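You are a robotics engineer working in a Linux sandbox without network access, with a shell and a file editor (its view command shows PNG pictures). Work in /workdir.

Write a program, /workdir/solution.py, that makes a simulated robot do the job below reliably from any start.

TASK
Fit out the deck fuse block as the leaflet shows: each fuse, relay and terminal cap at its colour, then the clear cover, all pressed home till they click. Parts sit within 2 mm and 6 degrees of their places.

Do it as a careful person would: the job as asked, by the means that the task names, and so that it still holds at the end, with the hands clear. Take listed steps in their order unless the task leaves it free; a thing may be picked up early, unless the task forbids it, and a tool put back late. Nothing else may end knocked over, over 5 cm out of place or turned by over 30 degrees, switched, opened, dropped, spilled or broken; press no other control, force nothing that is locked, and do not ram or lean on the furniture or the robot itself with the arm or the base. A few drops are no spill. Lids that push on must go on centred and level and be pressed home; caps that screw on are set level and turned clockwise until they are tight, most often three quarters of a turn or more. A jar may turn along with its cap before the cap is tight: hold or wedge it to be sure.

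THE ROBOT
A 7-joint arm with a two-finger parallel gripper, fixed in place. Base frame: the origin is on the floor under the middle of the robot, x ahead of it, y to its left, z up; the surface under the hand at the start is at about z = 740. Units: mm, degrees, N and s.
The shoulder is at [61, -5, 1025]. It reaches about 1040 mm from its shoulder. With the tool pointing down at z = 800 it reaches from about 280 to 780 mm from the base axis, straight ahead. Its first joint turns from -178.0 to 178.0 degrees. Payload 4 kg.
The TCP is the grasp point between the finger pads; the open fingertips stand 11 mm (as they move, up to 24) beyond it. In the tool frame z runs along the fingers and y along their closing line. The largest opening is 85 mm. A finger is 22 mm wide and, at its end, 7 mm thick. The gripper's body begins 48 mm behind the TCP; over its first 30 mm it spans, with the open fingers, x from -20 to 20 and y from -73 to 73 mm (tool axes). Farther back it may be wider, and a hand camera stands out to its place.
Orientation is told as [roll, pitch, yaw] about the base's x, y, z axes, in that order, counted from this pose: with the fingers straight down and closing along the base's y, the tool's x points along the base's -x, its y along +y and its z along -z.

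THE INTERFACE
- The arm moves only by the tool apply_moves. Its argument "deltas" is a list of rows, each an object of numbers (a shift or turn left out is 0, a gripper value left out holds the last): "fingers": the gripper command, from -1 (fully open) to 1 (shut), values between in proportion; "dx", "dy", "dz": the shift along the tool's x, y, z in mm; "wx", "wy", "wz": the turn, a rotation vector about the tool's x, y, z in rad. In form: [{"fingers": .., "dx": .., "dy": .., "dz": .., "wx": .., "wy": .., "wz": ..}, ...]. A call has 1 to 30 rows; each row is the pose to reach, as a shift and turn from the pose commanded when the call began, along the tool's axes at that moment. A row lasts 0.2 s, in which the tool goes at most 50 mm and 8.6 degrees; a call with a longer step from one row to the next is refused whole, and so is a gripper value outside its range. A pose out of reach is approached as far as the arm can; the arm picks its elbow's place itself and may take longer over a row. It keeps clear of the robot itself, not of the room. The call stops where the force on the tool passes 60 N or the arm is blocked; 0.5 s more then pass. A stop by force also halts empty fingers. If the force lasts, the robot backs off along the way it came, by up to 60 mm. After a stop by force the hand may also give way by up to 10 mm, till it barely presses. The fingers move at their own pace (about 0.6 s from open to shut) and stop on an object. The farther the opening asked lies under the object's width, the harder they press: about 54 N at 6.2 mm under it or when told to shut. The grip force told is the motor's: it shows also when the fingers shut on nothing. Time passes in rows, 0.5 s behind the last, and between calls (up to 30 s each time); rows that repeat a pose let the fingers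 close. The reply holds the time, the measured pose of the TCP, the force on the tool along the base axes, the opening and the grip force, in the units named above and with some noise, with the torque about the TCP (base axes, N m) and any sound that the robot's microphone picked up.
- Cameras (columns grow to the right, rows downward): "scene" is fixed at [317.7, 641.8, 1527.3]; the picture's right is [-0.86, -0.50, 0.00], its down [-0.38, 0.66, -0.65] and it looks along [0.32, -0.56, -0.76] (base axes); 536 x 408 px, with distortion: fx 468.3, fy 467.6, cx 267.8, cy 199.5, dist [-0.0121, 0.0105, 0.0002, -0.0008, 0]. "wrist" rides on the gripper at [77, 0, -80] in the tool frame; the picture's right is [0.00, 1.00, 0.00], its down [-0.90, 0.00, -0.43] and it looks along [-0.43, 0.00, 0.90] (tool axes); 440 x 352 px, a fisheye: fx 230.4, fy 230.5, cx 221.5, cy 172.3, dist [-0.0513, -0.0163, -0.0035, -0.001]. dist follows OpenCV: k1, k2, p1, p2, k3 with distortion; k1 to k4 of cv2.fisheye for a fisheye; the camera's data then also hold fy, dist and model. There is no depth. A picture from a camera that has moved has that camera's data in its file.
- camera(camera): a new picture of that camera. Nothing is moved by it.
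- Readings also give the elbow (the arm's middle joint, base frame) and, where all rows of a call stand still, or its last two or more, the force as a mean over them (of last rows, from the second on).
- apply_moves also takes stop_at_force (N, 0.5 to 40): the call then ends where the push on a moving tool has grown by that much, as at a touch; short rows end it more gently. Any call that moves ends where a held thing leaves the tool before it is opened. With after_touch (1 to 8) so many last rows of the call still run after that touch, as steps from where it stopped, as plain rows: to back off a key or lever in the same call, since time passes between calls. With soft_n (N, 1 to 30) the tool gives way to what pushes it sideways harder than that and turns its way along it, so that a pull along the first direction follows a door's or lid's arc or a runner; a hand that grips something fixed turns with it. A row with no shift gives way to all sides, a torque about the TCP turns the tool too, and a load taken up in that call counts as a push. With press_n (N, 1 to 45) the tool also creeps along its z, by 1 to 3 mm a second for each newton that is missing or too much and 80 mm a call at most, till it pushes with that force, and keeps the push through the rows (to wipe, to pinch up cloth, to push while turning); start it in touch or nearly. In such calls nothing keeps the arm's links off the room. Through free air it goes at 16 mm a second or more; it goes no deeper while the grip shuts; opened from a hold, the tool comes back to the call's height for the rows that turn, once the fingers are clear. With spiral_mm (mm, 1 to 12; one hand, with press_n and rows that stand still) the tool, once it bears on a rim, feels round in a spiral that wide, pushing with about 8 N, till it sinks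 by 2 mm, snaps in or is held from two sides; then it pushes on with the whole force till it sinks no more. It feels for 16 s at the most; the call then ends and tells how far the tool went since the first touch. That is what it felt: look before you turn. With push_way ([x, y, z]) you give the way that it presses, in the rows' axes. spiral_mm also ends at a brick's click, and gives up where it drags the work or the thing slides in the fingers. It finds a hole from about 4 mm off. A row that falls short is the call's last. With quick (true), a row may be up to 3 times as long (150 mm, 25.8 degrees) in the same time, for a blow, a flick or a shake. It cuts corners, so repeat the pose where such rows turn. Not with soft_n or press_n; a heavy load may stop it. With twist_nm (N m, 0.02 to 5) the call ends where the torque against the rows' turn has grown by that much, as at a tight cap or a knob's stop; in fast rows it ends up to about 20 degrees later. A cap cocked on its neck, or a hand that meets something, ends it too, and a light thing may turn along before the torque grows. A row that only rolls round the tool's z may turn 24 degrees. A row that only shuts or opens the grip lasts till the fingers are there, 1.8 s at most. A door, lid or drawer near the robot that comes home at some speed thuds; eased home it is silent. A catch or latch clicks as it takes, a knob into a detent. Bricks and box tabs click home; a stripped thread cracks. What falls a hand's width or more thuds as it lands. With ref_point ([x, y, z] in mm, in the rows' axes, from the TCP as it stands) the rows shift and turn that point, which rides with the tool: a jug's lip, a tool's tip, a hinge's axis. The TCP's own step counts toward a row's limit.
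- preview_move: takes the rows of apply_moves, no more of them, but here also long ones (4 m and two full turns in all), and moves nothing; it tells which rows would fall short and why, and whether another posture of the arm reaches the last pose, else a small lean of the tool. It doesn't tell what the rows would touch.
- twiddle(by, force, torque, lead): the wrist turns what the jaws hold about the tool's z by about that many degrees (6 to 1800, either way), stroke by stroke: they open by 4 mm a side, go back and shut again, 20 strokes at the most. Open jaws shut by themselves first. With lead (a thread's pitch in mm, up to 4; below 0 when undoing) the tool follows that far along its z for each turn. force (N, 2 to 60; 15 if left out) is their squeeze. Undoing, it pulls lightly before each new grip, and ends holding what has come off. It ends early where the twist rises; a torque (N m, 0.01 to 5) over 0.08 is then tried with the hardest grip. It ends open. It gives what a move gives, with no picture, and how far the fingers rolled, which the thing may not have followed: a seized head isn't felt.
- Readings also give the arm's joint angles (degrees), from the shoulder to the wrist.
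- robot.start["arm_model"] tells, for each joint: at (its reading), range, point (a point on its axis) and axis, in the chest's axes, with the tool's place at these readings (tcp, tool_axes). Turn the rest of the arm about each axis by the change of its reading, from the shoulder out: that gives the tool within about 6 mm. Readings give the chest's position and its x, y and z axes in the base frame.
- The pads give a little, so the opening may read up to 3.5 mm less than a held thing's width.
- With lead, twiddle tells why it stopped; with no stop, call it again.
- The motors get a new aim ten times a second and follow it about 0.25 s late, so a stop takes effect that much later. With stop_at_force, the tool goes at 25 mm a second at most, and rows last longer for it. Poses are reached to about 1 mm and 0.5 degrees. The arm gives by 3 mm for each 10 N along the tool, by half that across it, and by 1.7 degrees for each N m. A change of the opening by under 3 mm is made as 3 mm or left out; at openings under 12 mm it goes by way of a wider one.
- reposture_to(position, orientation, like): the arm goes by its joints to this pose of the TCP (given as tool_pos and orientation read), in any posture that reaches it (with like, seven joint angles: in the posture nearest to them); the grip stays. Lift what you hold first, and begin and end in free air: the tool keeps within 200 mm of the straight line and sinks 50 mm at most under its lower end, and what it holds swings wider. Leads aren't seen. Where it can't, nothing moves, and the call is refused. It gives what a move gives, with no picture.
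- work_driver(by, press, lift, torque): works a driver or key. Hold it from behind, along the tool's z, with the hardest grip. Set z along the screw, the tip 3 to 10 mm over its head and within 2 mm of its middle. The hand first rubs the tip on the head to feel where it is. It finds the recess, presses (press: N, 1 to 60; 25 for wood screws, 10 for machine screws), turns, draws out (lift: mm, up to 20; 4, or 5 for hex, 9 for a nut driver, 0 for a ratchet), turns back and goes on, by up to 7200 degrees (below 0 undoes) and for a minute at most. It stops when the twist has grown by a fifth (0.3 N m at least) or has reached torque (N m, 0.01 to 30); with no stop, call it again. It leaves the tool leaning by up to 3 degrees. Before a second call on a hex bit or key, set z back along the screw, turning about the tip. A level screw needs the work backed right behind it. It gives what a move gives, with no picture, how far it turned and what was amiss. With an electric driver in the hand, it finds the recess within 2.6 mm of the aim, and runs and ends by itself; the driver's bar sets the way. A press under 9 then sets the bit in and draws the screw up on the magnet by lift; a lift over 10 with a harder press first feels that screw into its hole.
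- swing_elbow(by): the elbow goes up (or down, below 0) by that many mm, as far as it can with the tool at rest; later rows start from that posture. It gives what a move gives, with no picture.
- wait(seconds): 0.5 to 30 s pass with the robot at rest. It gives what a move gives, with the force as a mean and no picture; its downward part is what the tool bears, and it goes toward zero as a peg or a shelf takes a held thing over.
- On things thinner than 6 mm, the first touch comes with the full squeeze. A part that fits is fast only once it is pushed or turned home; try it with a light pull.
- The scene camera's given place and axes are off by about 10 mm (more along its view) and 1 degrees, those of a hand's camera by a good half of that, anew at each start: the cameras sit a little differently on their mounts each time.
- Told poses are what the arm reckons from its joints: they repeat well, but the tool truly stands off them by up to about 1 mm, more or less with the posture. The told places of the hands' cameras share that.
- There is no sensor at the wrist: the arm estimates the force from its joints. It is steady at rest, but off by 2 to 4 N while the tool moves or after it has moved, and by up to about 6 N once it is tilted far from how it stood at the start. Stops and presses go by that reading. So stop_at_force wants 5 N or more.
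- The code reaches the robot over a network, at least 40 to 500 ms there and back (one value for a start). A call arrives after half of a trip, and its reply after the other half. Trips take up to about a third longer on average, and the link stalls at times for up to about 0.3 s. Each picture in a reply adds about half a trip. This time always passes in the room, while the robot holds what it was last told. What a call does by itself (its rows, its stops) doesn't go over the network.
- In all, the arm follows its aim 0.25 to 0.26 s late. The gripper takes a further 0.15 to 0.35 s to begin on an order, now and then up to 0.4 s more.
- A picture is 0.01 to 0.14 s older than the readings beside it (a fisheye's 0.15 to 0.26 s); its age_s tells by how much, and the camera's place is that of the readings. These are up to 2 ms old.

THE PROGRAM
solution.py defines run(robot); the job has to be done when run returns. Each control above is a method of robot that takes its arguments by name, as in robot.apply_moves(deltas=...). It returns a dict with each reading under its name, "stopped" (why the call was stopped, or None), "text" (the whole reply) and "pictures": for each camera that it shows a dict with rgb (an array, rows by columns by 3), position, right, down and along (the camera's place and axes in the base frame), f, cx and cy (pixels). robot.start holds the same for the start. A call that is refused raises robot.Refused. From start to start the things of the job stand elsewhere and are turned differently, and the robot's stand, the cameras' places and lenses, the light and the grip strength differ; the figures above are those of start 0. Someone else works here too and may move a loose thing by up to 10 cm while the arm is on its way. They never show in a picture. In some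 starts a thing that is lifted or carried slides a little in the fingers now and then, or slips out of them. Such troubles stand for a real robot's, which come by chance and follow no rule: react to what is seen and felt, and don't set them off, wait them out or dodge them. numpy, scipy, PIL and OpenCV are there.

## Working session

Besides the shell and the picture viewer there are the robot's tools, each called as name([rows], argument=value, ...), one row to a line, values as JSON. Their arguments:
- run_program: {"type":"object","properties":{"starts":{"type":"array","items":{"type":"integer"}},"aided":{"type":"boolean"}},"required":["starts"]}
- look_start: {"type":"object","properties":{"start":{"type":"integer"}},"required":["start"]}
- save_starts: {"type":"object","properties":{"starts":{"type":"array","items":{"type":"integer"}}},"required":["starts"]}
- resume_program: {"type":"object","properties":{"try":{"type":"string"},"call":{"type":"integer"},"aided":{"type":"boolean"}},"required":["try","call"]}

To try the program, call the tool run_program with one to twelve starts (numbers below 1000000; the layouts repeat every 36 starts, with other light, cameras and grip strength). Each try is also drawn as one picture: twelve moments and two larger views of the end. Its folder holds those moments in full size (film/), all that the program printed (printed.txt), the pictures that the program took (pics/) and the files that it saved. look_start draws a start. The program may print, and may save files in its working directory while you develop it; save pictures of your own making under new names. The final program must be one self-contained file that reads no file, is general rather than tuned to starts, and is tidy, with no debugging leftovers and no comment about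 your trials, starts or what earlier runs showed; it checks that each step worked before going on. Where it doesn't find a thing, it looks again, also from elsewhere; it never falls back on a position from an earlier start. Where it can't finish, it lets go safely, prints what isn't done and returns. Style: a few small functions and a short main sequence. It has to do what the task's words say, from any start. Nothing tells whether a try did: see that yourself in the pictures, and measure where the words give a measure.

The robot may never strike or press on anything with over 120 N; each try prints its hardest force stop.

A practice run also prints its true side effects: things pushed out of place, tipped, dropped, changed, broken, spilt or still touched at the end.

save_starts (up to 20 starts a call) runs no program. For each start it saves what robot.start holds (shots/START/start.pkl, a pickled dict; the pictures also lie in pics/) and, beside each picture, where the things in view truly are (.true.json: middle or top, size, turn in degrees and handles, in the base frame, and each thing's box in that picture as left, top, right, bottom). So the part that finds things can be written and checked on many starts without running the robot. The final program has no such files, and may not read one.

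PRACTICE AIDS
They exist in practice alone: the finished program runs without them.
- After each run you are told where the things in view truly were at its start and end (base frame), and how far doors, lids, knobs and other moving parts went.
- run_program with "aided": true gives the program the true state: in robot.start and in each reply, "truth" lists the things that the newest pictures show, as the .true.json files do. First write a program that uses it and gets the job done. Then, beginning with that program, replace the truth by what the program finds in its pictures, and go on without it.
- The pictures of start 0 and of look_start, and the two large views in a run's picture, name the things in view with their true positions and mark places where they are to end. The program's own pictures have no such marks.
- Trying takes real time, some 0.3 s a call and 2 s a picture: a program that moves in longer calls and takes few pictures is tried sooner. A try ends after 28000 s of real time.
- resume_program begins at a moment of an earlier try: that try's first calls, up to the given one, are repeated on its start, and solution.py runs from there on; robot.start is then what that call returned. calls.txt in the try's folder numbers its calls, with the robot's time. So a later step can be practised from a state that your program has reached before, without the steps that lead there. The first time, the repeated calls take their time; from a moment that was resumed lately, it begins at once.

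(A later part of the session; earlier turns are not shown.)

```bash
cd /workdir; cat p/f_bench.py p/g_plan.py
```

```text
# ---------------------------------------------------------------- getting about and looking

FLOOR = KIT[0] + TABLE
FIXTURES = KIT[1:] + LEAFLET + BASKET
# A look is a point on the mat, the hand's heading, the view's slant and its distance.
AT_BLOCK = [(0, 0, 180, 0, 260), (0, 0, 180, -25, 190), (0, 40, 90, 25, 180), (0, -50, 60, 15, 180),
            (0, -40, 270, 25, 180), (0, 60, 300, 15, 180)]
QUARTERS = [(-95, 210), (60, 215), (60, 355), (-95, 365)]
EVERYWHERE = ([(0, -270, 270, 25, 230), (-120, -180, 270, 25, 200), (-120, -180, 180, 0, 230), (0, -270, 180, -10, 250),
               (0, -270, 90, 0, 250), (-60, -40, 90, 15, 220), (-30, 30, 180, 0, 230), (-60, 60, 270, 15, 220)]
              + [(x, y, 270, 30, 175) for x, y in QUARTERS] + [(x, y, 180, -15, 175) for x, y in QUARTERS[::-1]]
              + [(x, y, 90, 30, 175) for x, y in QUARTERS])


class Bench:
    """The arm, its camera, what is known of the kit and the parts, and where something may have been upset."""

    def __init__(self, robot):
        self.arm, self.kit = Arm(robot), np.eye(4)
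        self.parts, self.held, self.misses = [], None, []
        self.lost, self.upset, self.aside = True, None, np.zeros(5)
        self.dice = np.random.default_rng(0)
        self.camera = Camera(robot.start['pictures']['wrist'], self.arm.reading)

    def others(self, *parts):
        return [part for part in self.parts if part not in (*parts, self.held) and part.pose is not None]

    def things(self, *but):
        return union(part.kind.solid.at(part.pose) for part in self.others(*but))

    def room(self):
        """What the hand keeps clear of on its way, with the places where unseen parts might stand."""
        solid = FLOOR + FIXTURES + self.things()
        if not self.parts or any(part.pose is None for part in self.parts if part.kind is COVER):
            solid += box((-195, 135), (-420, -140), (MAT, MAT + 65))
        unsure = not self.parts or any(part.pose is None for part in self.parts)
        return solid + box((-195, 135), 840, (MAT, MAT + 40)) if unsure else solid

    def travel(self, goal, load=Solid()):
        """Takes the hand and its load to the goal, in as low a bow as is free."""
        arm, body, room = self.arm, hand(self.arm.opening or self.arm.width) + load, self.room()
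        ends = body.gaps(np.array([arm.aim, goal]), room).min(0)
        for rise, bow in itertools.product((0, 25, 50, 90), (0, 30, 70, 120)):
            lift = shift(rise * (Z - 0.2 * arm.outward(origin(goal))))
            path = arm.swing(lift @ arm.aim, lift @ goal)
            path[:, :3, 3] += bow * np.sin(np.linspace(0, np.pi, 25))[:, None] * (Z - 0.4 * arm.outward(origin(goal)))
            if np.all(body.gaps(path, room) > np.minimum(ends - 0.5, 10)) and np.isfinite(arm.strain(path[3:-3])).all():
                break
        else:
            raise Trouble('no free way for the hand')
        check(arm.follow(np.vstack([path, goal[None]])))
        arm.command = nudged(arm.command, 0.5 * step_between(arm.command, arm.reading))

    def snapshot(self):
        picture = self.arm.robot.camera(camera='wrist')['pictures']['wrist']
        return View(self.camera, picture, self.kit, self.arm.width + 5 * bool(self.held))

    def picture(self, load=Solid()):
        """A new view's backdrop without the parts. It also tells the arm where the kit is, seen from there."""
        view = self.snapshot()
        hiding = self.things() + load.at(view.tool)
        trust = len(view.showing(KIT_EDGES, KIT + hiding)) / 2500
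        agreeing, near = register(view, hiding), view.kit
        if agreeing < 0.7:
            view.place(self.kit)
            if_moved = register(view, hiding, rough=True) if trust > 0.06 else 0.5
            say('rough', trust, agreeing, if_moved)
            if if_moved > max(agreeing + 0.1, 0.6):
                trust = 1
            elif max(agreeing, if_moved) > 0.45:
                view.place(near if agreeing > 0.6 else self.kit)
            else:
                self.lost = True
                raise Trouble("the board isn't where it was")
        self.kit, self.arm.kit = nudged(self.kit, trust * step_between(self.kit, view.kit)), view.kit
        view.tell_hues()
        return Backdrop(view, SCENERY + [(view.fingers.grown(2), ANY)])

    def go_see(self, x, y, heading, slant, distance):
        """Goes to the free pose that is nearest to the look. Returns whether there is one."""
        target = np.array([x, y, -15.0])
        sideways = np.cross(self.arm.outward(target), Z)
        poses = np.array([shift(target) @ turn(sideways, out) @ turn(Z, heading) @ turn(Y, -slant) @ DOWN
                          @ shift(0, 0, -distance - extra) @ turn(Y, 15) @ shift(-77, 0, 80)
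                          for out in (0, 10, -10, 20, -20, 30) for extra in (0, 30, 60)])
        free = (self.arm.strain(poses) < 0.8) & (hand(OPEN).gaps(poses, self.room()).min(1) > 12)
        if free.any():
            self.arm.opening = OPEN
            self.travel(poses[np.argmax(free)])
        return free.any()

    def find_kit(self):
        """Finds the block, and on it how the camera really sits on the hand."""
        arm = self.arm
        for azimuth in (-8, -35, 20, -60, 45):
            arm.kit = self.kit = np.eye(4)
            arm.reposture(turn(Z, azimuth) @ shift(595, 0, 1000) @ turn(Y, -28) @ turn(Z, 180) @ DOWN)
            kit = spot_block(self.snapshot(), BLOCK_HEIGHT)
            if kit is not None:
                arm.kit = self.kit = kit
                views = [self.snapshot() for look in AT_BLOCK if self.go_see(*look)]
                arm.kit = self.kit = calibrate(views, self.things())
                if np.median([register(view, self.things()) for view in views]) > 0.6:
                    self.lost = False
                    return views
        raise Trouble("the fuse block isn't in sight")

    def survey(self, looks=EVERYWHERE):
        """Finds the loose parts; the next survey will look from a little elsewhere."""
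        looks, self.aside = looks + self.aside, self.dice.uniform(-1, 1, 5) * (15, 15, 20, 6, 0)
        locate([self.picture() for look in looks if self.go_see(*look)], self.parts)
        say('missing', [p.name for p in self.parts if p.pose is None], round(self.arm.reply['time_s']))

    def check_seats(self):
        """Looks over the block; a part that isn't seen in its seat is to be found and seated again."""
        backs = [self.picture() for look in AT_BLOCK[2:5] if self.go_see(*look)]
        for part in [part for part in self.parts if part.seated and backs]:
            say('seat', part.name, doubt(with_parts(backs, self.others(part)), part, part.pose))
            if doubt(with_parts(backs, self.others(part)), part, part.pose) > 0.55:
                part.pose, part.seated = None, False

    def look_for(self, wanted):
        """Looks again wherever something is in doubt. Returns those of the wanted parts that are found."""
        if self.lost:
            self.arm.line(shift(0, 0, 100) @ self.arm.aim, 20)
            self.find_kit()
        missing = wanted
        if self.upset is not None:
            self.survey([(*self.upset[:2], *look, 175) for look in ((270, 30), (180, -15), (180, 20), (90, 30))])
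            self.upset, missing = None, self.parts
        if any(part.pose is None for part in missing):
            self.survey()
        if all(part.pose is None for part in wanted):
            raise Trouble(f"the {wanted[0].name} isn't in sight")
        return [part for part in wanted if part.pose is not None]
# ---------------------------------------------------------------- choosing grips

# The room that each box of the open hand and each shut pad needs, and the room beside the part that the open fingers may have.
NEEDS = np.array([0.6, 0.6, 0.6, 0.6, 2, 2, 3, 5, 5, 4, 4, 5, 0.3, 0.3])
SLACKS = {4.5: 0.0, 2.2: 1.5}
HOVER, RELEASE, REGRIP_COST, WORST = 55.0, 3.0, 4.0, 55.0
LAY_DOWN = np.array([(-145, y) for y in range(110, -390, -70)])


@dataclass
class Move:
    """A grip (the tool's pose in the part's frame) and the pose that it takes the part to."""
    cost: float
    hold: np.ndarray = None
    width: float = 0
    slack: float = 0
    target: np.ndarray = None
    stage: int = 0


def grips_across(side, width, wide, high, step=7.5):
    """Tool poses that close along the side's y on faces of that size, each with its width and a cost."""
    offsets = np.array(list(itertools.product(np.arange(-12, 13, 3.0), [0], np.arange(-9, 14, 1.5) - tip(width))))
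    tools = (turn(Y, np.arange(0, 360, step))[:, None] @ shift(offsets)).reshape(-1, 4, 4)
    face = lattice(1 / 13, 6, 0, 6) * (wide, 0, high)
    x, _, z = np.moveaxis(apply(inv(tools), face), -1, 0)
    touched = (np.abs(x) < 10.5) & (z < tip(width) - 0.5) & (z > tip(width) - 37)
    area = touched.mean(1) * max(wide, 8) * high
    middle = touched @ face / np.maximum(touched.sum(1), 1)[:, None]
    costs = 150 / (area + 1) + (middle[:, 0] / 4) ** 2 + (middle[:, 2] / 15) ** 2 + (x.mean(1) / 12) ** 2
    tools, costs = side @ tools[costs < 6.5], costs[costs < 6.5]
    return np.vstack([tools, tools @ turn(Z, 180)]), np.full(2 * len(tools), width), np.tile(costs, 2)


def grips(*sets):
    return tuple(np.concatenate(column) for column in zip(*sets))


ACROSS_X, ACROSS_Y = turn(Z, 90), np.eye(4)
GRIPS = {FUSE: grips(grips_across(ACROSS_X, 29.2, 8.9, 21.6), grips_across(ACROSS_Y, 8.9, 29.2, 21.6)),
         RELAY: grips(grips_across(ACROSS_X, 28, 28, 25), grips_across(ACROSS_Y, 28, 28, 25)),
         CAP: grips(*(grips_across(turn(Z, angle), 22, 1, 22, 15) for angle in range(0, 180, 30))),
         COVER: grips(grips_across(ACROSS_X, 12, 48, 20), grips_across(ACROSS_Y, 48, 12, 20))}


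def skew_grips(part, pose):
    """Grips from above that close in any level direction, on whatever stands out that way."""
    holds, widths, costs = [], [], []
    bottom = part.kind.body.at(pose).corners()[:, 2].min()
    for heading in turn(Z, bearing(pose[:3, 2]) + np.arange(0, 360, 10)):
        x, y, z = apply(inv(heading) @ pose, (part.kind.body + part.kind.pins).corners()).T
        ends = y > y.max() - 1, y < y.min() + 1
        touches, highest = [x[end].mean() for end in ends], min(z[end].max() for end in ends)
        cost = 4 + (np.ptp(touches) / 10) ** 2 + 1.5 * sum(np.ptp(x[end]) < 12 for end in ends)
        for aside, slant, rise in itertools.product(range(-8, 9, 4), range(-20, 21, 10), (1.3, 3, 7, 12)):
            height = bottom + rise + 11 * np.sin(np.radians(abs(slant)))
            holds.append(heading @ shift(np.mean(touches) + aside, (y.max() + y.min()) / 2, height) @ turn(Y, slant) @ DOWN
                         @ shift(0, 0, -tip(np.ptp(y))))
            widths.append(round(np.ptp(y)))
            costs.append(cost + (aside / 4) ** 2 + 2 * max(height + 4 - highest, 0))
    return inv(pose) @ np.array(holds), np.array(widths), np.array(costs)


def hand_cost(tools, widths, slack, things):
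    """The cost of passing things closely; endless where the hand has less room than it needs."""
    costs = np.zeros(len(tools))
    for width in np.unique(widths):
        mine = widths == width
        spare = (hand(width + 2 * slack) + fingers(width)[:2]).gaps(tools[mine], things, 10) - NEEDS
        free = (spare > 0).all(1) & (hand(width).gaps(tools[mine], FLOOR, 6) > NEEDS[:-2]).all(1)
        costs[mine] = np.where(free, 2 * np.exp(-np.abs(spare[:, :-2]) / 1.5).sum(1), np.inf)
    return costs


def posture_cost(arm, part, poses, holds, widths, most_slant):
    """The cost of the arm's posture for each pair of a pose of the part and a grip."""
    tools = poses[:, None] @ holds
    slant = lean(-tools[..., :3, 2])
    lowest = tools[..., 2, 3] + tip(widths) * tools[..., 2, 2] - 11 * np.abs(tools[..., 2, 0]) - widths / 2 * np.abs(tools[..., 2, 1])
    sound = (slant < most_slant) & (lowest > apply(poses, part.kind.body.corners())[..., 2].min(1)[:, None] + 0.4)
    costs = np.where(sound, 2.5 * (slant / most_slant) ** 2, np.inf)
    if sound.any():
        costs[sound] += 3 * np.maximum(arm.strain(tools[sound]), arm.strain(shift(0, 0, 20) @ tools[sound] @ shift(0, 0, -HOVER)))
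    return costs


def best_move(bench, part, pose, choices, targets, onward, things, most_slant, limit):
    """The cheapest of the grips that takes the part from the pose to one of the targets, with its onward cost."""
    holds, widths, costs = choices
    costs = costs + posture_cost(bench.arm, part, pose[None], holds, widths, 58)[0]
    for miss in inv(pose) @ np.reshape(bench.misses, (-1, 4, 4)):
        costs += 6 * (length(origin(holds) - origin(miss)) < 8) * (np.abs(holds[:, :3, 1] @ miss[:3, 1]) > 0.96)
    holds, widths, costs = (column[costs < limit] for column in (holds, widths, costs))
    totals = costs + onward[:, None] + posture_cost(bench.arm, part, targets, holds, widths, most_slant)
    slacks, best = np.zeros(len(holds)), Move(limit)
    while totals.size and totals.min() < best.cost:
        t, g = np.unravel_index(np.argsort(totals, None)[:min(200, np.sum(totals < best.cost))], totals.shape)
        new = np.unique(g[slacks[g] == 0])
        if len(new):
            taking = np.array([cost + hand_cost(pose @ holds[new], widths[new], slack, things) for slack, cost in SLACKS.items()])
            totals[:, new] += taking.min(0)
            slacks[new] = np.array(list(SLACKS))[taking.argmin(0)]
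            continue
        full = totals[t, g] + hand_cost(targets[t] @ holds[g], widths[g], RELEASE, things)
        totals[t, g], i = np.inf, np.argmin(full)
        if full[i] < best.cost:
            best = Move(full[i], holds[g[i]], widths[g[i]], slacks[g[i]], targets[t[i]])
    return best


def on_mat(part, poses, things):
    """The poses set down on the first free spots of the mat, with their tops toward either end of the board."""
    poses = turn(Z, -bearing(poses[:, :3, 2])) @ frame(poses[:, :3, :3], np.zeros(3))
    poses[:, 2, 3] = MAT - apply(poses, part.kind.solid.corners())[..., 2].min(1)
    poses = np.vstack([turn(Z, 90) @ poses, turn(Z, 270) @ poses])
    spots = [shift(x, y, 0) @ poses for x, y in LAY_DOWN]
    return np.reshape([spot for spot in spots if part.kind.solid.gaps(spot, things + FIXTURES, 25).min() > 20][:2], (-1, 4, 4))


def laid_out(part, pose):
    """Whether the part already lies as on_mat would lay it."""
    return resting(part, pose) and length(LAY_DOWN - origin(pose)[:2]).min() < 10 and abs(pose[1, 2]) > 0.94


def places(bench, part, pose, stage, things):
    """Targets and their onward costs: the part's seats at stage 0, holders at stage 1, then spots on the mat."""
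    if stage == 0:
        taken = [origin(other.pose) for other in bench.parts if other.seated]
        targets = [seat for seat in part.seats if all(length(origin(seat) - spot) > 15 for spot in taken)]
        onward = np.zeros(len(targets))
    elif stage == 1:
        targets = [holder for holder in part.kind.holders if part.kind.solid.gaps(holder, things).min() > 3]
        onward = [REGRIP_COST + route(bench, part, holder, [0], things).cost for holder in targets]
    else:
        targets = on_mat(part, part.kind.rests if stage == 2 else pose[None], things)
        onward = 20 - 12 * np.round(targets[:, 2, 2])
    yaws = np.arange(0, 360, 360 if stage > 1 else 30 if part.kind is CAP else 180)
    targets = (np.reshape(targets, (-1, 1, 4, 4)) @ turn(Z, yaws)).reshape(-1, 4, 4)
    return targets, np.repeat(onward, len(yaws))


def route(bench, part, pose, stages, things, keep_free=Solid(), given=None):
    """The first move of the cheapest way to a seat, by way of holders and the mat where the grip must change."""
    best = Move(WORST)
    for stage in stages:
        if best.cost > (0, 7, 24, 27)[stage] and not (stage > 1 and laid_out(part, pose)):
            choices = given or (grips(skew_grips(part, pose), GRIPS[part.kind]) if stage == 3 else GRIPS[part.kind])
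            move = best_move(bench, part, pose, choices, *places(bench, part, pose, stage, things + keep_free),
                             FIXTURES + things, 58 if stage else 36, best.cost)
            if move.hold is not None:
                best, move.stage = move, stage
    return best


def reroute(bench, hold, width, stage):
    """A move for the held part with the grip that it has."""
    given = hold[None], np.array([width]), np.zeros(1)
    return route(bench, bench.held, bench.arm.aim @ inv(hold), [stage], bench.things(), given=given)


def first_move(bench, part, things):
    """A part that has fallen on the block goes to the mat first, where its blades can be seen."""
    fallen = part.kind in (FUSE, RELAY) and PLATE.distances(origin(part.pose)[None] * (1, 1, 0)).min() < 5
    return route(bench, part, part.pose, range(2 * fallen, 4), things)


def plan(bench, wanted):
    """The next part to take, and its move: one of the wanted parts, or else one that is in their way."""
    move, part = min(((first_move(bench, part, bench.things(part)), part) for part in wanted), key=lambda pair: pair[0].cost)
    if move.hold is not None:
        return part, move
    others = sorted((other for other in bench.others(part) if not other.seated),
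                    key=lambda other: length(origin(other.pose) - origin(part.pose)))
    for away in [[other] for other in others] + [others[:count] for count in (2, 3, 4)]:
        if first_move(bench, part, bench.things(part, *away)).hold is not None:
            for other in away:
                keep_free = box(110, 110, 60).at(shift(origin(part.pose))) + other.kind.solid.at(other.pose)
                move = route(bench, other, other.pose, range(1, 4), bench.things(other), keep_free)
                if move.hold is not None:
                    return other, move
    raise Trouble(f'there is no room to take the {part.name}')
```

```bash
cd /workdir; cat p/h_work.py p/z_main.py; cat src/final.sh src/b.sh src/mk.sh src/dev.py src/drop.py src/final.py
```

```text
# ---------------------------------------------------------------- handling the parts

# Forces: a touch, a pull that doesn't lift the board, a push that tries a socket, and one that sends anything home.
TOUCH, PULL, GENTLE, FIRM = 8.0, 14.0, 26.0, 52.0
# How far above its place a part meets the rim of its socket or holder, its stud or its posts.
RIMS = {FUSE: 12.8, RELAY: 12.0, CAP: 20.0, COVER: 8.0}
# Where to feel for the opening: along the pads and across them.
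PROBES = np.array([(0, 0), (3, 0), (-3, 0), (0, 0), (0, 2.2), (0, -2.2), (5.5, 0)])


def confirm(bench, part):
    """Looks at the part from where the hand is and sets its pose right. Returns how far off it was.

    One view doesn't overrule a pose that a survey has found again since it was doubted."""
    back, = with_parts([bench.picture()], bench.others(part))
    if part.doubted is not None and apart(part.doubted, part.pose)[0] < 2:
        return 0, 0
    before, part.pose = part.pose, refit(back, part)
    say('confirm', step_between(before, part.pose)[[0, 1, 5]] * (1, 1, 57.3), doubt([back], part, part.pose))
    if doubt([back], part, part.pose) > 0.3 or apart(before, part.pose)[0] > 6:
        part.doubted = before
        raise Trouble(f"the {part.name} isn't where it was")
    return apart(before, part.pose)


def work_loose(arm, part, idle):
    """Frees a part whose blade is wedged askew in a holder's slot: twists it to and fro under a light pull."""
    way, centre = np.sign(part.pose[0, 0] * part.pose[1, 0]), shift(origin(part.pose))
    twists = centre @ turn(Z, way * np.array([0, 35, 8, 35, 8, 35, 0])) @ inv(centre)
    for _ in range(15 * (HOLDERS.distances(origin(centre)[None]).min() < 25)):
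        check(arm.follow(twists @ shift(0, 0, GIVE * (PULL + 3 - (idle - arm.force)[2])) @ arm.aim))
        note('loosen', arm, centre)
        if (idle - arm.force)[2] < 4:
            return
    raise Trouble(f'the {part.name} is stuck')


def lift(bench, part):
    """Draws the gripped part out of where it is."""
    arm, idle = bench.arm, bench.arm.force
    out = shift(20 * (part.pose[:3, 2] if part.pose[2, 2] > 0.9 else Z)) @ arm.aim
    path = np.array([out, shift(20 * Z) @ out])
    stop = arm.follow(path, 4, stop_at_force=PULL)
    note('lifted', arm, path[1], stop)
    if 'force' in str(stop):
        work_loose(arm, part, idle)
        stop = arm.line(path[1], 4, stop_at_force=PULL)
    check(stop)
    bench.held = part
    check_grip(bench)


def take(bench, part, move):
    """Grips the part and lifts it, unless it turns out to lie so that another grip may be better."""
    arm, part.pressed = bench.arm, False
    arm.opening = move.width + 2 * move.slack
    bench.travel(part.pose @ move.hold @ shift(0, 0, -HOVER))
    distance, angle = confirm(bench, part)
    if distance > 2.5 or angle > 8 and part.kind is not CAP:
        return False
    tool = part.pose @ move.hold
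    bench.misses.append(tool)
    check(arm.reach(tool @ shift(0, 0, -26), 8))
    arm.settle(tool @ shift(0, 0, -26))
    arm.feel(tool, 5, TOUCH)
    note('at', arm, tool)
    if apart(arm.pose, tool)[0] > 2.5:
        raise Trouble(f'the fingers met something at the {part.name}')
    move.hold = inv(part.pose) @ arm.pose
    arm.grip(0)
    note('shut', arm, tool)
    if not (arm.width > min(move.width - 3.5, 15) if move.stage > 1 else -3.5 < arm.width - move.width < 2.5):
        raise Trouble(f"the {part.name} isn't between the fingers")
    lift(bench, part)
    bench.misses.pop()
    return True


def check_grip(bench):
    if bench.arm.width < 5:
        raise Trouble(f'the {bench.held.name} has left the fingers')


def let_go(bench, pose):
    arm = bench.arm
    bench.held.pose, bench.held = pose, None
    arm.grip(arm.width + 2 * RELEASE)
    check(arm.line(arm.aim @ shift(0, 0, -HOVER), 10))


def press(arm, tool, idle, most):
    """Pushes down toward the tool pose ever harder, till a click. Returns how far the tool sank."""
    start, relaxed, clicks, depth, sunk = arm.pose, arm.aim, arm.clicks, 0, 0
    for _ in range(14):
        missing, off = most - (arm.force - idle)[2], origin(arm.pose) - origin(tool)
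        if arm.clicks > clicks or missing < 2 or length(off[:2]) > 3 or off[2] < -3:
            break
        depth += GIVE * min(missing, 12)
        stop = arm.line(shift(-depth * Z - SPREAD * (depth - sunk) * arm.outward(origin(tool))) @ relaxed, 4)
        sunk = -arm.above(start)
        note('press', arm, tool, arm.clicks, *[stop] * bool(stop))
        if stop:
            break
    check(arm.line(shift(0, 0, -sunk - 1) @ relaxed, 8))
    return sunk


def enter(bench, part, move):
    """Feels for the opening with the held part. Returns the tool's pose for it and the force at rest."""
    arm, rim, clicks = bench.arm, RIMS[part.kind], bench.arm.clicks
    along = unit(np.cross(arm.aim[:3, 1], Z))
    along *= np.copysign(1, -along @ arm.aim[:3, 2])
    for probe in PROBES:
        tool = shift(probe @ [along, np.cross(Z, along)]) @ move.target @ move.hold
        over = shift(0, 0, RIMS[part.kind] + 10) @ tool
        check(arm.reach(over, 8))
        arm.settle(over)
        idle = arm.force
        note('above', arm, over, probe)
        arm.feel(shift(0, 0, -1) @ tool, 2, TOUCH)
        note('down', arm, tool, arm.clicks)
        check_grip(bench)
        height = arm.above(tool)
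        rim = max(rim, height)
        beside = height < rim - 10.3 and move.stage == 0 and part.kind in (FUSE, RELAY)
        inside = not beside and (height < rim - 4 or height < rim - 1.3 and press(arm, tool, idle, GENTLE) > 2)
        if inside or arm.clicks > clicks:
            return tool, idle
        check(arm.line(shift(0, 0, -arm.above(over)) @ arm.aim, 5, stop_at_force=PULL))
    raise Trouble(f"the {part.name} doesn't go in")


def put(bench, part, move):
    """Takes the held part to its target; in a seat it is pressed home."""
    arm, tool, load = bench.arm, move.target @ move.hold, part.kind.solid.at(inv(move.hold))
    bench.travel(shift(0, 0, HOVER) @ tool, load)
    check_grip(bench)
    bench.picture(load)
    clicks = arm.clicks
    if move.stage > 1:
        check(arm.reach(shift(0, 0, 20) @ tool, 10))
        arm.feel(shift(0, 0, -1) @ tool, 3, TOUCH)
        note('down', arm, tool)
    else:
        tool, idle = enter(bench, part, move)
    if move.stage == 0:
        if arm.clicks == clicks:
            press(arm, tool, idle, FIRM)
        if arm.clicks == clicks:
            raise Trouble(f"the {part.name} doesn't click home")
        part.seated = True
    let_go(bench, move.target)
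    if move.stage == 2:
        confirm(bench, part)
    elif move.stage == 3:
        part.pose, bench.upset = None, origin(move.target)


def seat_under(part):
    """The seat that the part already stands in, or None."""
    for seat in part.seats:
        off = origin(part.pose) - origin(seat)
        if length(off[:2]) < 3 and off[2] < RIMS[part.kind] - 2 and abs(part.pose[2, 2]) > 0.95:
            return seat


def press_on_top(bench, part, seat):
    """Presses a part home with the shut fingertips."""
    arm, part.pressed = bench.arm, True
    top = origin(seat) + Z * part.kind.body.grown(0.3).corners()[:, 2].max()
    tools = np.array([shift(top) @ turn(np.cross(arm.outward(top), Z), out) @ turn(Z, heading) @ DOWN
                      for out in (0, 10, 20) for heading in (180, 90, 270)])
    tool = tools[np.argmin(arm.strain(shift(0, 0, HOVER) @ tools) + lean(-tools[:, :3, 2]) / 20)] @ shift(0, 0, -tip(0))
    tool = shift(0, 0, top[2] - fingers(0).at(tool).corners()[:, 2].min()) @ tool
    bench.travel(shift(0, 0, 35) @ tool)
    arm.grip(0)
    arm.settle(shift(0, 0, 35) @ tool)
    idle, clicks = arm.force, arm.clicks
    check(arm.reach(tool, 4))
    note('top', arm, tool, arm.clicks)
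    if arm.clicks == clicks:
        press(arm, tool, idle, FIRM)
    if arm.clicks > clicks or abs(arm.above(tool)) < 1.5:
        part.pose, part.seated = seat, True
    check(arm.line(shift(0, 0, HOVER) @ arm.aim, 10))
    if not part.seated:
        raise Trouble(f"the {part.name} doesn't click home")


def ways_out(part, move):
    """Grips and stages to try when a move has failed; a relay's blades may stand crosswise to how they seemed."""
    crosswise = [(turn(Z, 90) @ move.hold, move.stage)] if part.kind is RELAY and move.stage < 2 else []
    return crosswise + [(move.hold, stage) for stage in (2, 3) if stage > move.stage]


def recover(bench, move):
    """Sets down what the hand still holds, and takes the open hand out of the way."""
    arm = bench.arm
    for hold, stage in ways_out(bench.held, move) if bench.held else []:
        if not bench.held or arm.line(shift(0, 0, 30) @ arm.aim, 4, stop_at_force=PULL) or arm.width < 5:
            break
        other = reroute(bench, hold, move.width, stage)
        say('way out', stage, other.cost)
        if other.hold is not None:
            with contextlib.suppress(Trouble):
                put(bench, bench.held, other)
    if bench.held and arm.width > 5:
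        arm.line(shift(0, 0, MAT - arm.pose[2, 3]) @ arm.aim, 4, stop_at_force=TOUCH)
    if arm.opening == 0:
        arm.grip(min(arm.width + 2 * RELEASE, OPEN))
    arm.line(arm.aim @ shift(0, 0, -30), 10)
    bench.held, bench.upset = None, origin(arm.pose @ shift(0, 0, 60))


@contextlib.contextmanager
def attempt(bench, parts, move=None):
    """After any trouble the hand is freed, and the parts concerned are to be found anew."""
    try:
        yield
    except Trouble:
        say('TROUBLE', __import__('sys').exc_info()[1])
        recover(bench, move)
        for part in parts:
            part.pose = part.pose if part.seated else None


def advance(bench, known):
    """Presses home a part that stands in its seat already, or else makes the next move."""
    standing = next((part for part in known if not part.pressed and seat_under(part) is not None), None)
    if standing:
        with attempt(bench, [standing]):
            say('\n== on top', standing.name)
            press_on_top(bench, standing, seat_under(standing))
    else:
        part, move = plan(bench, known)
        say('\n==', part.name, origin(part.pose).round(), 'st', move.stage, 'cost', round(move.cost), 'w', move.width, move.slack, 'sl', round(lean(-(part.pose @ move.hold)[:3, 2])), round(lean(-(move.target @ move.hold)[:3, 2])), origin(move.target).round(), 't', round(bench.arm.reply['time_s']), 'pic', len(_LOG))
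        with attempt(bench, [part], move):
            if take(bench, part, move):
                put(bench, part, move)


def fit_out(bench, wanted):
    """Seats the parts of one sort."""
    for _ in range(24):
        left = [part for part in wanted if not part.seated]
        if not left:
            return
        with attempt(bench, left):
            advance(bench, bench.look_for(left))
    raise Trouble(f"the {wanted[0].name} can't be seated")
def fit_in_order(bench, parts):
    for _, wanted in itertools.groupby(parts, lambda part: part.name):
        fit_out(bench, list(wanted))


def run(robot):
    bench = Bench(robot)
    try:
        bench.parts = list_parts(bench.find_kit())
        bench.survey()
        fit_in_order(bench, bench.parts[:-1])
        bench.check_seats()
        fit_in_order(bench, bench.parts)
        print('All parts have clicked home.')
    except Trouble as trouble:
        print(f'Stopped: {trouble}. Not seated:', ', '.join(part.name for part in bench.parts if not part.seated) or 'all')
    bench.arm.line(shift(0, 0, 80) @ bench.arm.aim)
    dump(bench)
#!/bin/bash
cd /workdir; src/mk.sh p/[a-z]_*.py; grep -vE '^\s*(say|note|dump)\(' solution.py > src/final.py; cp src/final.py solution.py
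python -c "import ast;ast.parse(open('solution.py').read())"; python -m pyflakes solution.py 2>/dev/null; grep -nE 'say\(|note\(|_LOG|dump|open\(' solution.py; wc -l solution.py; md5sum solution.py
cd /workdir; src/mk.sh p/[a-y]_*.py src/dev.py p/z_main.py
#!/bin/bash
# usage: mk.sh extra.py ...  -> /workdir/solution.py
cd /workdir; o=solution.py; : > $o; first=1
for f in "$@"; do [ $first = 1 ] || printf '\n\n' >> $o; first=0; cat $f >> $o; done
python -c "import ast;ast.parse(open('solution.py').read())"
import pickle as _pk, time as _tm
_LOG=[]; _out=open('dev.txt','w')
def say(*a):
    print(*[np.array2string(x,precision=2,suppress_small=True,max_line_width=200) if isinstance(x,np.ndarray) else round(x,2) if isinstance(x,float) else x for x in a],file=_out,flush=True)
_snap=Bench.snapshot
def _snapshot(self):
    r=self.arm.robot.camera(camera="wrist"); pic=r['pictures']['wrist']
    v=View(self.camera,pic,self.kit,self.arm.width+5*bool(self.held)); v.n=len(_LOG)
    _LOG.append(dict(pic=pic,tool=self.arm.reading,width=self.arm.width,truth=r.get('truth'),t=self.arm.reply['time_s'],view=v,parts=[(p.name,p.pose,p.seated) for p in self.parts]))
    return v
Bench.snapshot=_snapshot
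def dump(bench):
    bench.snapshot()
    for l in _LOG:
        v=l.pop('view'); l['kit']=v.kit; l['extra']=getattr(v,'extra',None)
    _pk.dump(dict(log=_LOG,mount=bench.camera.mount,shoulder=bench.arm.shoulder,kit=bench.arm.kit,parts=[(p.name,p.pose,p.seated) for p in bench.parts]),open('run.pkl','wb'))
def note(tag,arm,goal,*more):
    s=step_between(goal,arm.pose)
    say(f'  {tag:8}',s[:3].round(1),np.degrees(s[3:]).round(1),'lag',(origin(arm.pose)-origin(arm.aim)).round(1),'F',arm.force.round(0),'w',arm.width,*[m.round(0) if isinstance(m,np.ndarray) else m[:60] if isinstance(m,str) else m for m in more])
DROPS={RELAY:1,CAP:2,COVER:2}
_left={}; _rng=[]
_travel=Bench.travel
def _dropping(self,goal,load=Solid()):
    p,arm=self.held,self.arm
    if not _rng: _rng.append(np.random.default_rng(int(abs(arm.shoulder.sum()+self.camera.focus.sum())*1000)))
    if not p or _left.setdefault(id(p),DROPS.get(p.kind,0))<=0: return _travel(self,goal,load)
    _left[id(p)]-=1
    def send(poses,**o):
        del arm.send
        poses=poses[:30]; k=int(_rng[0].integers(0,max(len(poses)-2,1))); chunk=arm.kit@np.array(poses[:k+4]); w=arm.width
        rows=[dict(zip(('dx','dy','dz','wx','wy','wz'),s.tolist()),fingers=1-2*(min(w+10,85) if i>=k else 0)/OPEN) for i,s in enumerate(step_between(np.eye(4),inv(arm.command)@chunk))]
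        arm.call(arm.robot.apply_moves,chunk[-1],deltas=rows); arm.grip(0)
        say('DROP',p.name,k,len(poses),origin(inv(arm.kit)@chunk[k]).round(),arm.width)
        return 'test drop'
    arm.send=send
    try: return _travel(self,goal,load)
    finally: arm.__dict__.pop('send',None)
Bench.travel=_dropping
"""Fits out the deck fuse block: the fuses, the relays, the terminal caps and last the clear cover.

The hand's camera finds the block, reads the colours of its seats and finds the pose of each loose part. A part
that can't be taken in a grip that suits its seat gets there by way of a holder or the mat. Each opening is felt
for, and a part counts as seated only once it has clicked. Lengths are in mm, forces in N; poses are 4 x 4 matrices.
"""
< truncated lines 322-1408 >
... things) for slack, cost in SLACKS.items()])
            totals[:, new] += taking.min(0)
            slacks[new] = np.array(list(SLACKS))[taking.argmin(0)]
            continue
        full = totals[t, g] + hand_cost(targets[t] @ holds[g], widths[g], RELEASE, things)
        totals[t, g], i = np.inf, np.argmin(full)
        if full[i] < best.cost:
            best = Move(full[i], holds[g[i]], widths[g[i]], slacks[g[i]], targets[t[i]])
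    return best


def on_mat(part, poses, things):
    """The poses set down on the first free spots of the mat, with their tops toward either end of the board."""
    poses = turn(Z, -bearing(poses[:, :3, 2])) @ frame(poses[:, :3, :3], np.zeros(3))
    poses[:, 2, 3] = MAT - apply(poses, part.kind.solid.corners())[..., 2].min(1)
    poses = np.vstack([turn(Z, 90) @ poses, turn(Z, 270) @ poses])
    spots = [shift(x, y, 0) @ poses for x, y in LAY_DOWN]
    return np.reshape([spot for spot in spots if part.kind.solid.gaps(spot, things + FIXTURES, 25).min() > 20][:2], (-1, 4, 4))


def laid_out(part, pose):
    """Whether the part already lies as on_mat would lay it."""
    return resting(part, pose) and length(LAY_DOWN - origin(pose)[:2]).min() < 10 and abs(pose[1, 2]) > 0.94


def places(bench, part, pose, stage, things):
    """Targets and their onward costs: the part's seats at stage 0, holders at stage 1, then spots on the mat."""
    if stage == 0:
        taken = [origin(other.pose) for other in bench.parts if other.seated]
        targets = [seat for seat in part.seats if all(length(origin(seat) - spot) > 15 for spot in taken)]
        onward = np.zeros(len(targets))
    elif stage == 1:
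        targets = [holder for holder in part.kind.holders if part.kind.solid.gaps(holder, things).min() > 3]
        onward = [REGRIP_COST + route(bench, part, holder, [0], things).cost for holder in targets]
    else:
        targets = on_mat(part, part.kind.rests if stage == 2 else pose[None], things)
        onward = 20 - 12 * np.round(targets[:, 2, 2])
    yaws = np.arange(0, 360, 360 if stage > 1 else 30 if part.kind is CAP else 180)
    targets = (np.reshape(targets, (-1, 1, 4, 4)) @ turn(Z, yaws)).reshape(-1, 4, 4)
    return targets, np.repeat(onward, len(yaws))


def route(bench, part, pose, stages, things, keep_free=Solid(), given=None):
    """The first move of the cheapest way to a seat, by way of holders and the mat where the grip must change."""
    best = Move(WORST)
    for stage in stages:
        if best.cost > (0, 7, 24, 27)[stage] and not (stage > 1 and laid_out(part, pose)):
            choices = given or (grips(skew_grips(part, pose), GRIPS[part.kind]) if stage == 3 else GRIPS[part.kind])
            move = best_move(bench, part, pose, choices, *places(bench, part, pose, stage, things + keep_free),
                             FIXTURES + things, 58 if stage else 36, best.cost)
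            if move.hold is not None:
                best, move.stage = move, stage
    return best


def reroute(bench, hold, width, stage):
    """A move for the held part with the grip that it has."""
    given = hold[None], np.array([width]), np.zeros(1)
    return route(bench, bench.held, bench.arm.aim @ inv(hold), [stage], bench.things(), given=given)


def first_move(bench, part, things):
    """A part that has fallen on the block goes to the mat first, where its blades can be seen."""
    fallen = part.kind in (FUSE, RELAY) and PLATE.distances(origin(part.pose)[None] * (1, 1, 0)).min() < 5
    return route(bench, part, part.pose, range(2 * fallen, 4), things)


def plan(bench, wanted):
    """The next part to take, and its move: one of the wanted parts, or else one that is in their way."""
    move, part = min(((first_move(bench, part, bench.things(part)), part) for part in wanted), key=lambda pair: pair[0].cost)
    if move.hold is not None:
        return part, move
    others = sorted((other for other in bench.others(part) if not other.seated),
                    key=lambda other: length(origin(other.pose) - origin(part.pose)))
    for away in [[other] for other in others] + [others[:count] for count in (2, 3, 4)]:
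        if first_move(bench, part, bench.things(part, *away)).hold is not None:
            for other in away:
                keep_free = box(110, 110, 60).at(shift(origin(part.pose))) + other.kind.solid.at(other.pose)
                move = route(bench, other, other.pose, range(1, 4), bench.things(other), keep_free)
                if move.hold is not None:
                    return other, move
    raise Trouble(f'there is no room to take the {part.name}')


# ---------------------------------------------------------------- handling the parts

# Forces: a touch, a pull that doesn't lift the board, a push that tries a socket, and one that sends anything home.
TOUCH, PULL, GENTLE, FIRM = 8.0, 14.0, 26.0, 52.0
# How far above its place a part meets the rim of its socket or holder, its stud or its posts.
RIMS = {FUSE: 12.8, RELAY: 12.0, CAP: 20.0, COVER: 8.0}
# Where to feel for the opening: along the pads and across them.
PROBES = np.array([(0, 0), (3, 0), (-3, 0), (0, 0), (0, 2.2), (0, -2.2), (5.5, 0)])


def confirm(bench, part):
    """Looks at the part from where the hand is and sets its pose right. Returns how far off it was."""
    back, = with_parts([bench.picture()], bench.others(part))
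    before, part.pose = part.pose, refit(back, part)
    if doubt([back], part, part.pose) > 0.3 or apart(before, part.pose)[0] > 6:
        raise Trouble(f"the {part.name} isn't where it was")
    return apart(before, part.pose)


def work_loose(arm, part, idle):
    """Frees a part whose blade is wedged askew in a holder's slot: twists it to and fro under a light pull."""
    way, centre = np.sign(part.pose[0, 0] * part.pose[1, 0]), shift(origin(part.pose))
    twists = centre @ turn(Z, way * np.array([0, 35, 8, 35, 8, 35, 0])) @ inv(centre)
    for _ in range(15 * (HOLDERS.distances(origin(centre)[None]).min() < 25)):
        check(arm.follow(twists @ shift(0, 0, GIVE * (PULL + 3 - (idle - arm.force)[2])) @ arm.aim))
        if (idle - arm.force)[2] < 4:
            return
    raise Trouble(f'the {part.name} is stuck')


def lift(bench, part):
    """Draws the gripped part out of where it is."""
    arm, idle = bench.arm, bench.arm.force
    out = shift(20 * (part.pose[:3, 2] if part.pose[2, 2] > 0.9 else Z)) @ arm.aim
    path = np.array([out, shift(20 * Z) @ out])
    stop = arm.follow(path, 4, stop_at_force=PULL)
    if 'force' in str(stop):
        work_loose(arm, part, idle)
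        stop = arm.line(path[1], 4, stop_at_force=PULL)
    check(stop)
    bench.held = part
    check_grip(bench)


def take(bench, part, move):
    """Grips the part and lifts it, unless it turns out to lie so that another grip may be better."""
    arm, part.pressed = bench.arm, False
    arm.opening = move.width + 2 * move.slack
    bench.travel(part.pose @ move.hold @ shift(0, 0, -HOVER))
    distance, angle = confirm(bench, part)
    if distance > 2.5 or angle > 8 and part.kind is not CAP:
        return False
    tool = part.pose @ move.hold
    bench.misses.append(tool)
    check(arm.reach(tool @ shift(0, 0, -26), 8))
    arm.settle(tool @ shift(0, 0, -26))
    arm.feel(tool, 5, TOUCH)
    if apart(arm.pose, tool)[0] > 2.5:
        raise Trouble(f'the fingers met something at the {part.name}')
    move.hold = inv(part.pose) @ arm.pose
    arm.grip(0)
    if not (arm.width > min(move.width - 3.5, 15) if move.stage > 1 else -3.5 < arm.width - move.width < 2.5):
        raise Trouble(f"the {part.name} isn't between the fingers")
    lift(bench, part)
    bench.misses.pop()
    return True


def check_grip(bench):
    if bench.arm.width < 5:
        raise Trouble(f'the {bench.held.name} has left the fingers')


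def let_go(bench, pose):
    arm = bench.arm
    bench.held.pose, bench.held = pose, None
    arm.grip(arm.width + 2 * RELEASE)
    check(arm.line(arm.aim @ shift(0, 0, -HOVER), 10))


def press(arm, tool, idle, most):
    """Pushes down toward the tool pose ever harder, till a click. Returns how far the tool sank."""
    start, relaxed, clicks, depth, sunk = arm.pose, arm.aim, arm.clicks, 0, 0
    for _ in range(14):
        missing, off = most - (arm.force - idle)[2], origin(arm.pose) - origin(tool)
        if arm.clicks > clicks or missing < 2 or length(off[:2]) > 3 or off[2] < -3:
            break
        depth += GIVE * min(missing, 12)
        stop = arm.line(shift(-depth * Z - SPREAD * (depth - sunk) * arm.outward(origin(tool))) @ relaxed, 4)
        sunk = -arm.above(start)
        if stop:
            break
    check(arm.line(shift(0, 0, -sunk - 1) @ relaxed, 8))
    return sunk


def enter(bench, part, move):
    """Feels for the opening with the held part. Returns the tool's pose for it and the force at rest."""
    arm, rim, clicks = bench.arm, RIMS[part.kind], bench.arm.clicks
    along = unit(np.cross(arm.aim[:3, 1], Z))
    along *= np.copysign(1, -along @ arm.aim[:3, 2])
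    for probe in PROBES:
        tool = shift(probe @ [along, np.cross(Z, along)]) @ move.target @ move.hold
        over = shift(0, 0, RIMS[part.kind] + 10) @ tool
        check(arm.reach(over, 8))
        arm.settle(over)
        idle = arm.force
        arm.feel(shift(0, 0, -1) @ tool, 2, TOUCH)
        check_grip(bench)
        height = arm.above(tool)
        rim = max(rim, height)
        beside = height < rim - 10.3 and move.stage == 0 and part.kind in (FUSE, RELAY)
        inside = not beside and (height < rim - 4 or height < rim - 1.3 and press(arm, tool, idle, GENTLE) > 2)
        if inside or arm.clicks > clicks:
            return tool, idle
        check(arm.line(shift(0, 0, -arm.above(over)) @ arm.aim, 5, stop_at_force=PULL))
    raise Trouble(f"the {part.name} doesn't go in")


def put(bench, part, move):
    """Takes the held part to its target; in a seat it is pressed home."""
    arm, tool, load = bench.arm, move.target @ move.hold, part.kind.solid.at(inv(move.hold))
    bench.travel(shift(0, 0, HOVER) @ tool, load)
    check_grip(bench)
    bench.picture(load)
    clicks = arm.clicks
    if move.stage > 1:
        check(arm.reach(shift(0, 0, 20) @ tool, 10))
        arm.feel(shift(0, 0, -1) @ tool, 3, TOUCH)
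    else:
        tool, idle = enter(bench, part, move)
    if move.stage == 0:
        if arm.clicks == clicks:
            press(arm, tool, idle, FIRM)
        if arm.clicks == clicks:
            raise Trouble(f"the {part.name} doesn't click home")
        part.seated = True
    let_go(bench, move.target)
    if move.stage == 2:
        confirm(bench, part)
    elif move.stage == 3:
        part.pose, bench.upset = None, origin(move.target)


def seat_under(part):
    """The seat that the part already stands in, or None."""
    for seat in part.seats:
        off = origin(part.pose) - origin(seat)
        if length(off[:2]) < 3 and off[2] < RIMS[part.kind] - 2 and abs(part.pose[2, 2]) > 0.95:
            return seat


def press_on_top(bench, part, seat):
    """Presses a part home with the shut fingertips."""
    arm, part.pressed = bench.arm, True
    top = origin(seat) + Z * part.kind.body.grown(0.3).corners()[:, 2].max()
    tools = np.array([shift(top) @ turn(np.cross(arm.outward(top), Z), out) @ turn(Z, heading) @ DOWN
                      for out in (0, 10, 20) for heading in (180, 90, 270)])
    tool = tools[np.argmin(arm.strain(shift(0, 0, HOVER) @ tools) + lean(-tools[:, :3, 2]) / 20)] @ shift(0, 0, -tip(0))
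    tool = shift(0, 0, top[2] - fingers(0).at(tool).corners()[:, 2].min()) @ tool
    bench.travel(shift(0, 0, 35) @ tool)
    arm.grip(0)
    arm.settle(shift(0, 0, 35) @ tool)
    idle, clicks = arm.force, arm.clicks
    check(arm.reach(tool, 4))
    if arm.clicks == clicks:
        press(arm, tool, idle, FIRM)
    if arm.clicks > clicks or abs(arm.above(tool)) < 1.5:
        part.pose, part.seated = seat, True
    check(arm.line(shift(0, 0, HOVER) @ arm.aim, 10))
    if not part.seated:
        raise Trouble(f"the {part.name} doesn't click home")


def ways_out(part, move):
    """Grips and stages to try when a move has failed; a relay's blades may stand crosswise to how they seemed."""
    crosswise = [(turn(Z, 90) @ move.hold, move.stage)] if part.kind is RELAY and move.stage < 2 else []
    return crosswise + [(move.hold, stage) for stage in (2, 3) if stage > move.stage]


def recover(bench, move):
    """Sets down what the hand still holds, and takes the open hand out of the way."""
    arm = bench.arm
    for hold, stage in ways_out(bench.held, move) if bench.held else []:
        if not bench.held or arm.line(shift(0, 0, 30) @ arm.aim, 4, stop_at_force=PULL) or arm.width < 5:
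            break
        other = reroute(bench, hold, move.width, stage)
        if other.hold is not None:
            with contextlib.suppress(Trouble):
                put(bench, bench.held, other)
    if bench.held and arm.width > 5:
        arm.line(shift(0, 0, MAT - arm.pose[2, 3]) @ arm.aim, 4, stop_at_force=TOUCH)
    if arm.opening == 0:
        arm.grip(min(arm.width + 2 * RELEASE, OPEN))
    arm.line(arm.aim @ shift(0, 0, -30), 10)
    bench.held, bench.upset = None, origin(arm.pose @ shift(0, 0, 60))


@contextlib.contextmanager
def attempt(bench, parts, move=None):
    """After any trouble the hand is freed, and the parts concerned are to be found anew."""
    try:
        yield
    except Trouble:
        recover(bench, move)
        for part in parts:
            part.pose = part.pose if part.seated else None


def advance(bench, known):
    """Presses home a part that stands in its seat already, or else makes the next move."""
    standing = next((part for part in known if not part.pressed and seat_under(part) is not None), None)
    if standing:
        with attempt(bench, [standing]):
            press_on_top(bench, standing, seat_under(standing))
    else:
        part, move = plan(bench, known)
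        with attempt(bench, [part], move):
            if take(bench, part, move):
                put(bench, part, move)


def fit_out(bench, wanted):
    """Seats the parts of one sort."""
    for _ in range(24):
        left = [part for part in wanted if not part.seated]
        if not left:
            return
        with attempt(bench, left):
            advance(bench, bench.look_for(left))
    raise Trouble(f"the {wanted[0].name} can't be seated")


def fit_in_order(bench, parts):
    for _, wanted in itertools.groupby(parts, lambda part: part.name):
        fit_out(bench, list(wanted))


def run(robot):
    bench = Bench(robot)
    try:
        bench.parts = list_parts(bench.find_kit())
        bench.survey()
        fit_in_order(bench, bench.parts[:-1])
        bench.check_seats()
        fit_in_order(bench, bench.parts)
        print('All parts have clicked home.')
    except Trouble as trouble:
        print(f'Stopped: {trouble}. Not seated:', ', '.join(part.name for part in bench.parts if not part.seated) or 'all')
    bench.arm.line(shift(0, 0, 80) @ bench.arm.aim)
```

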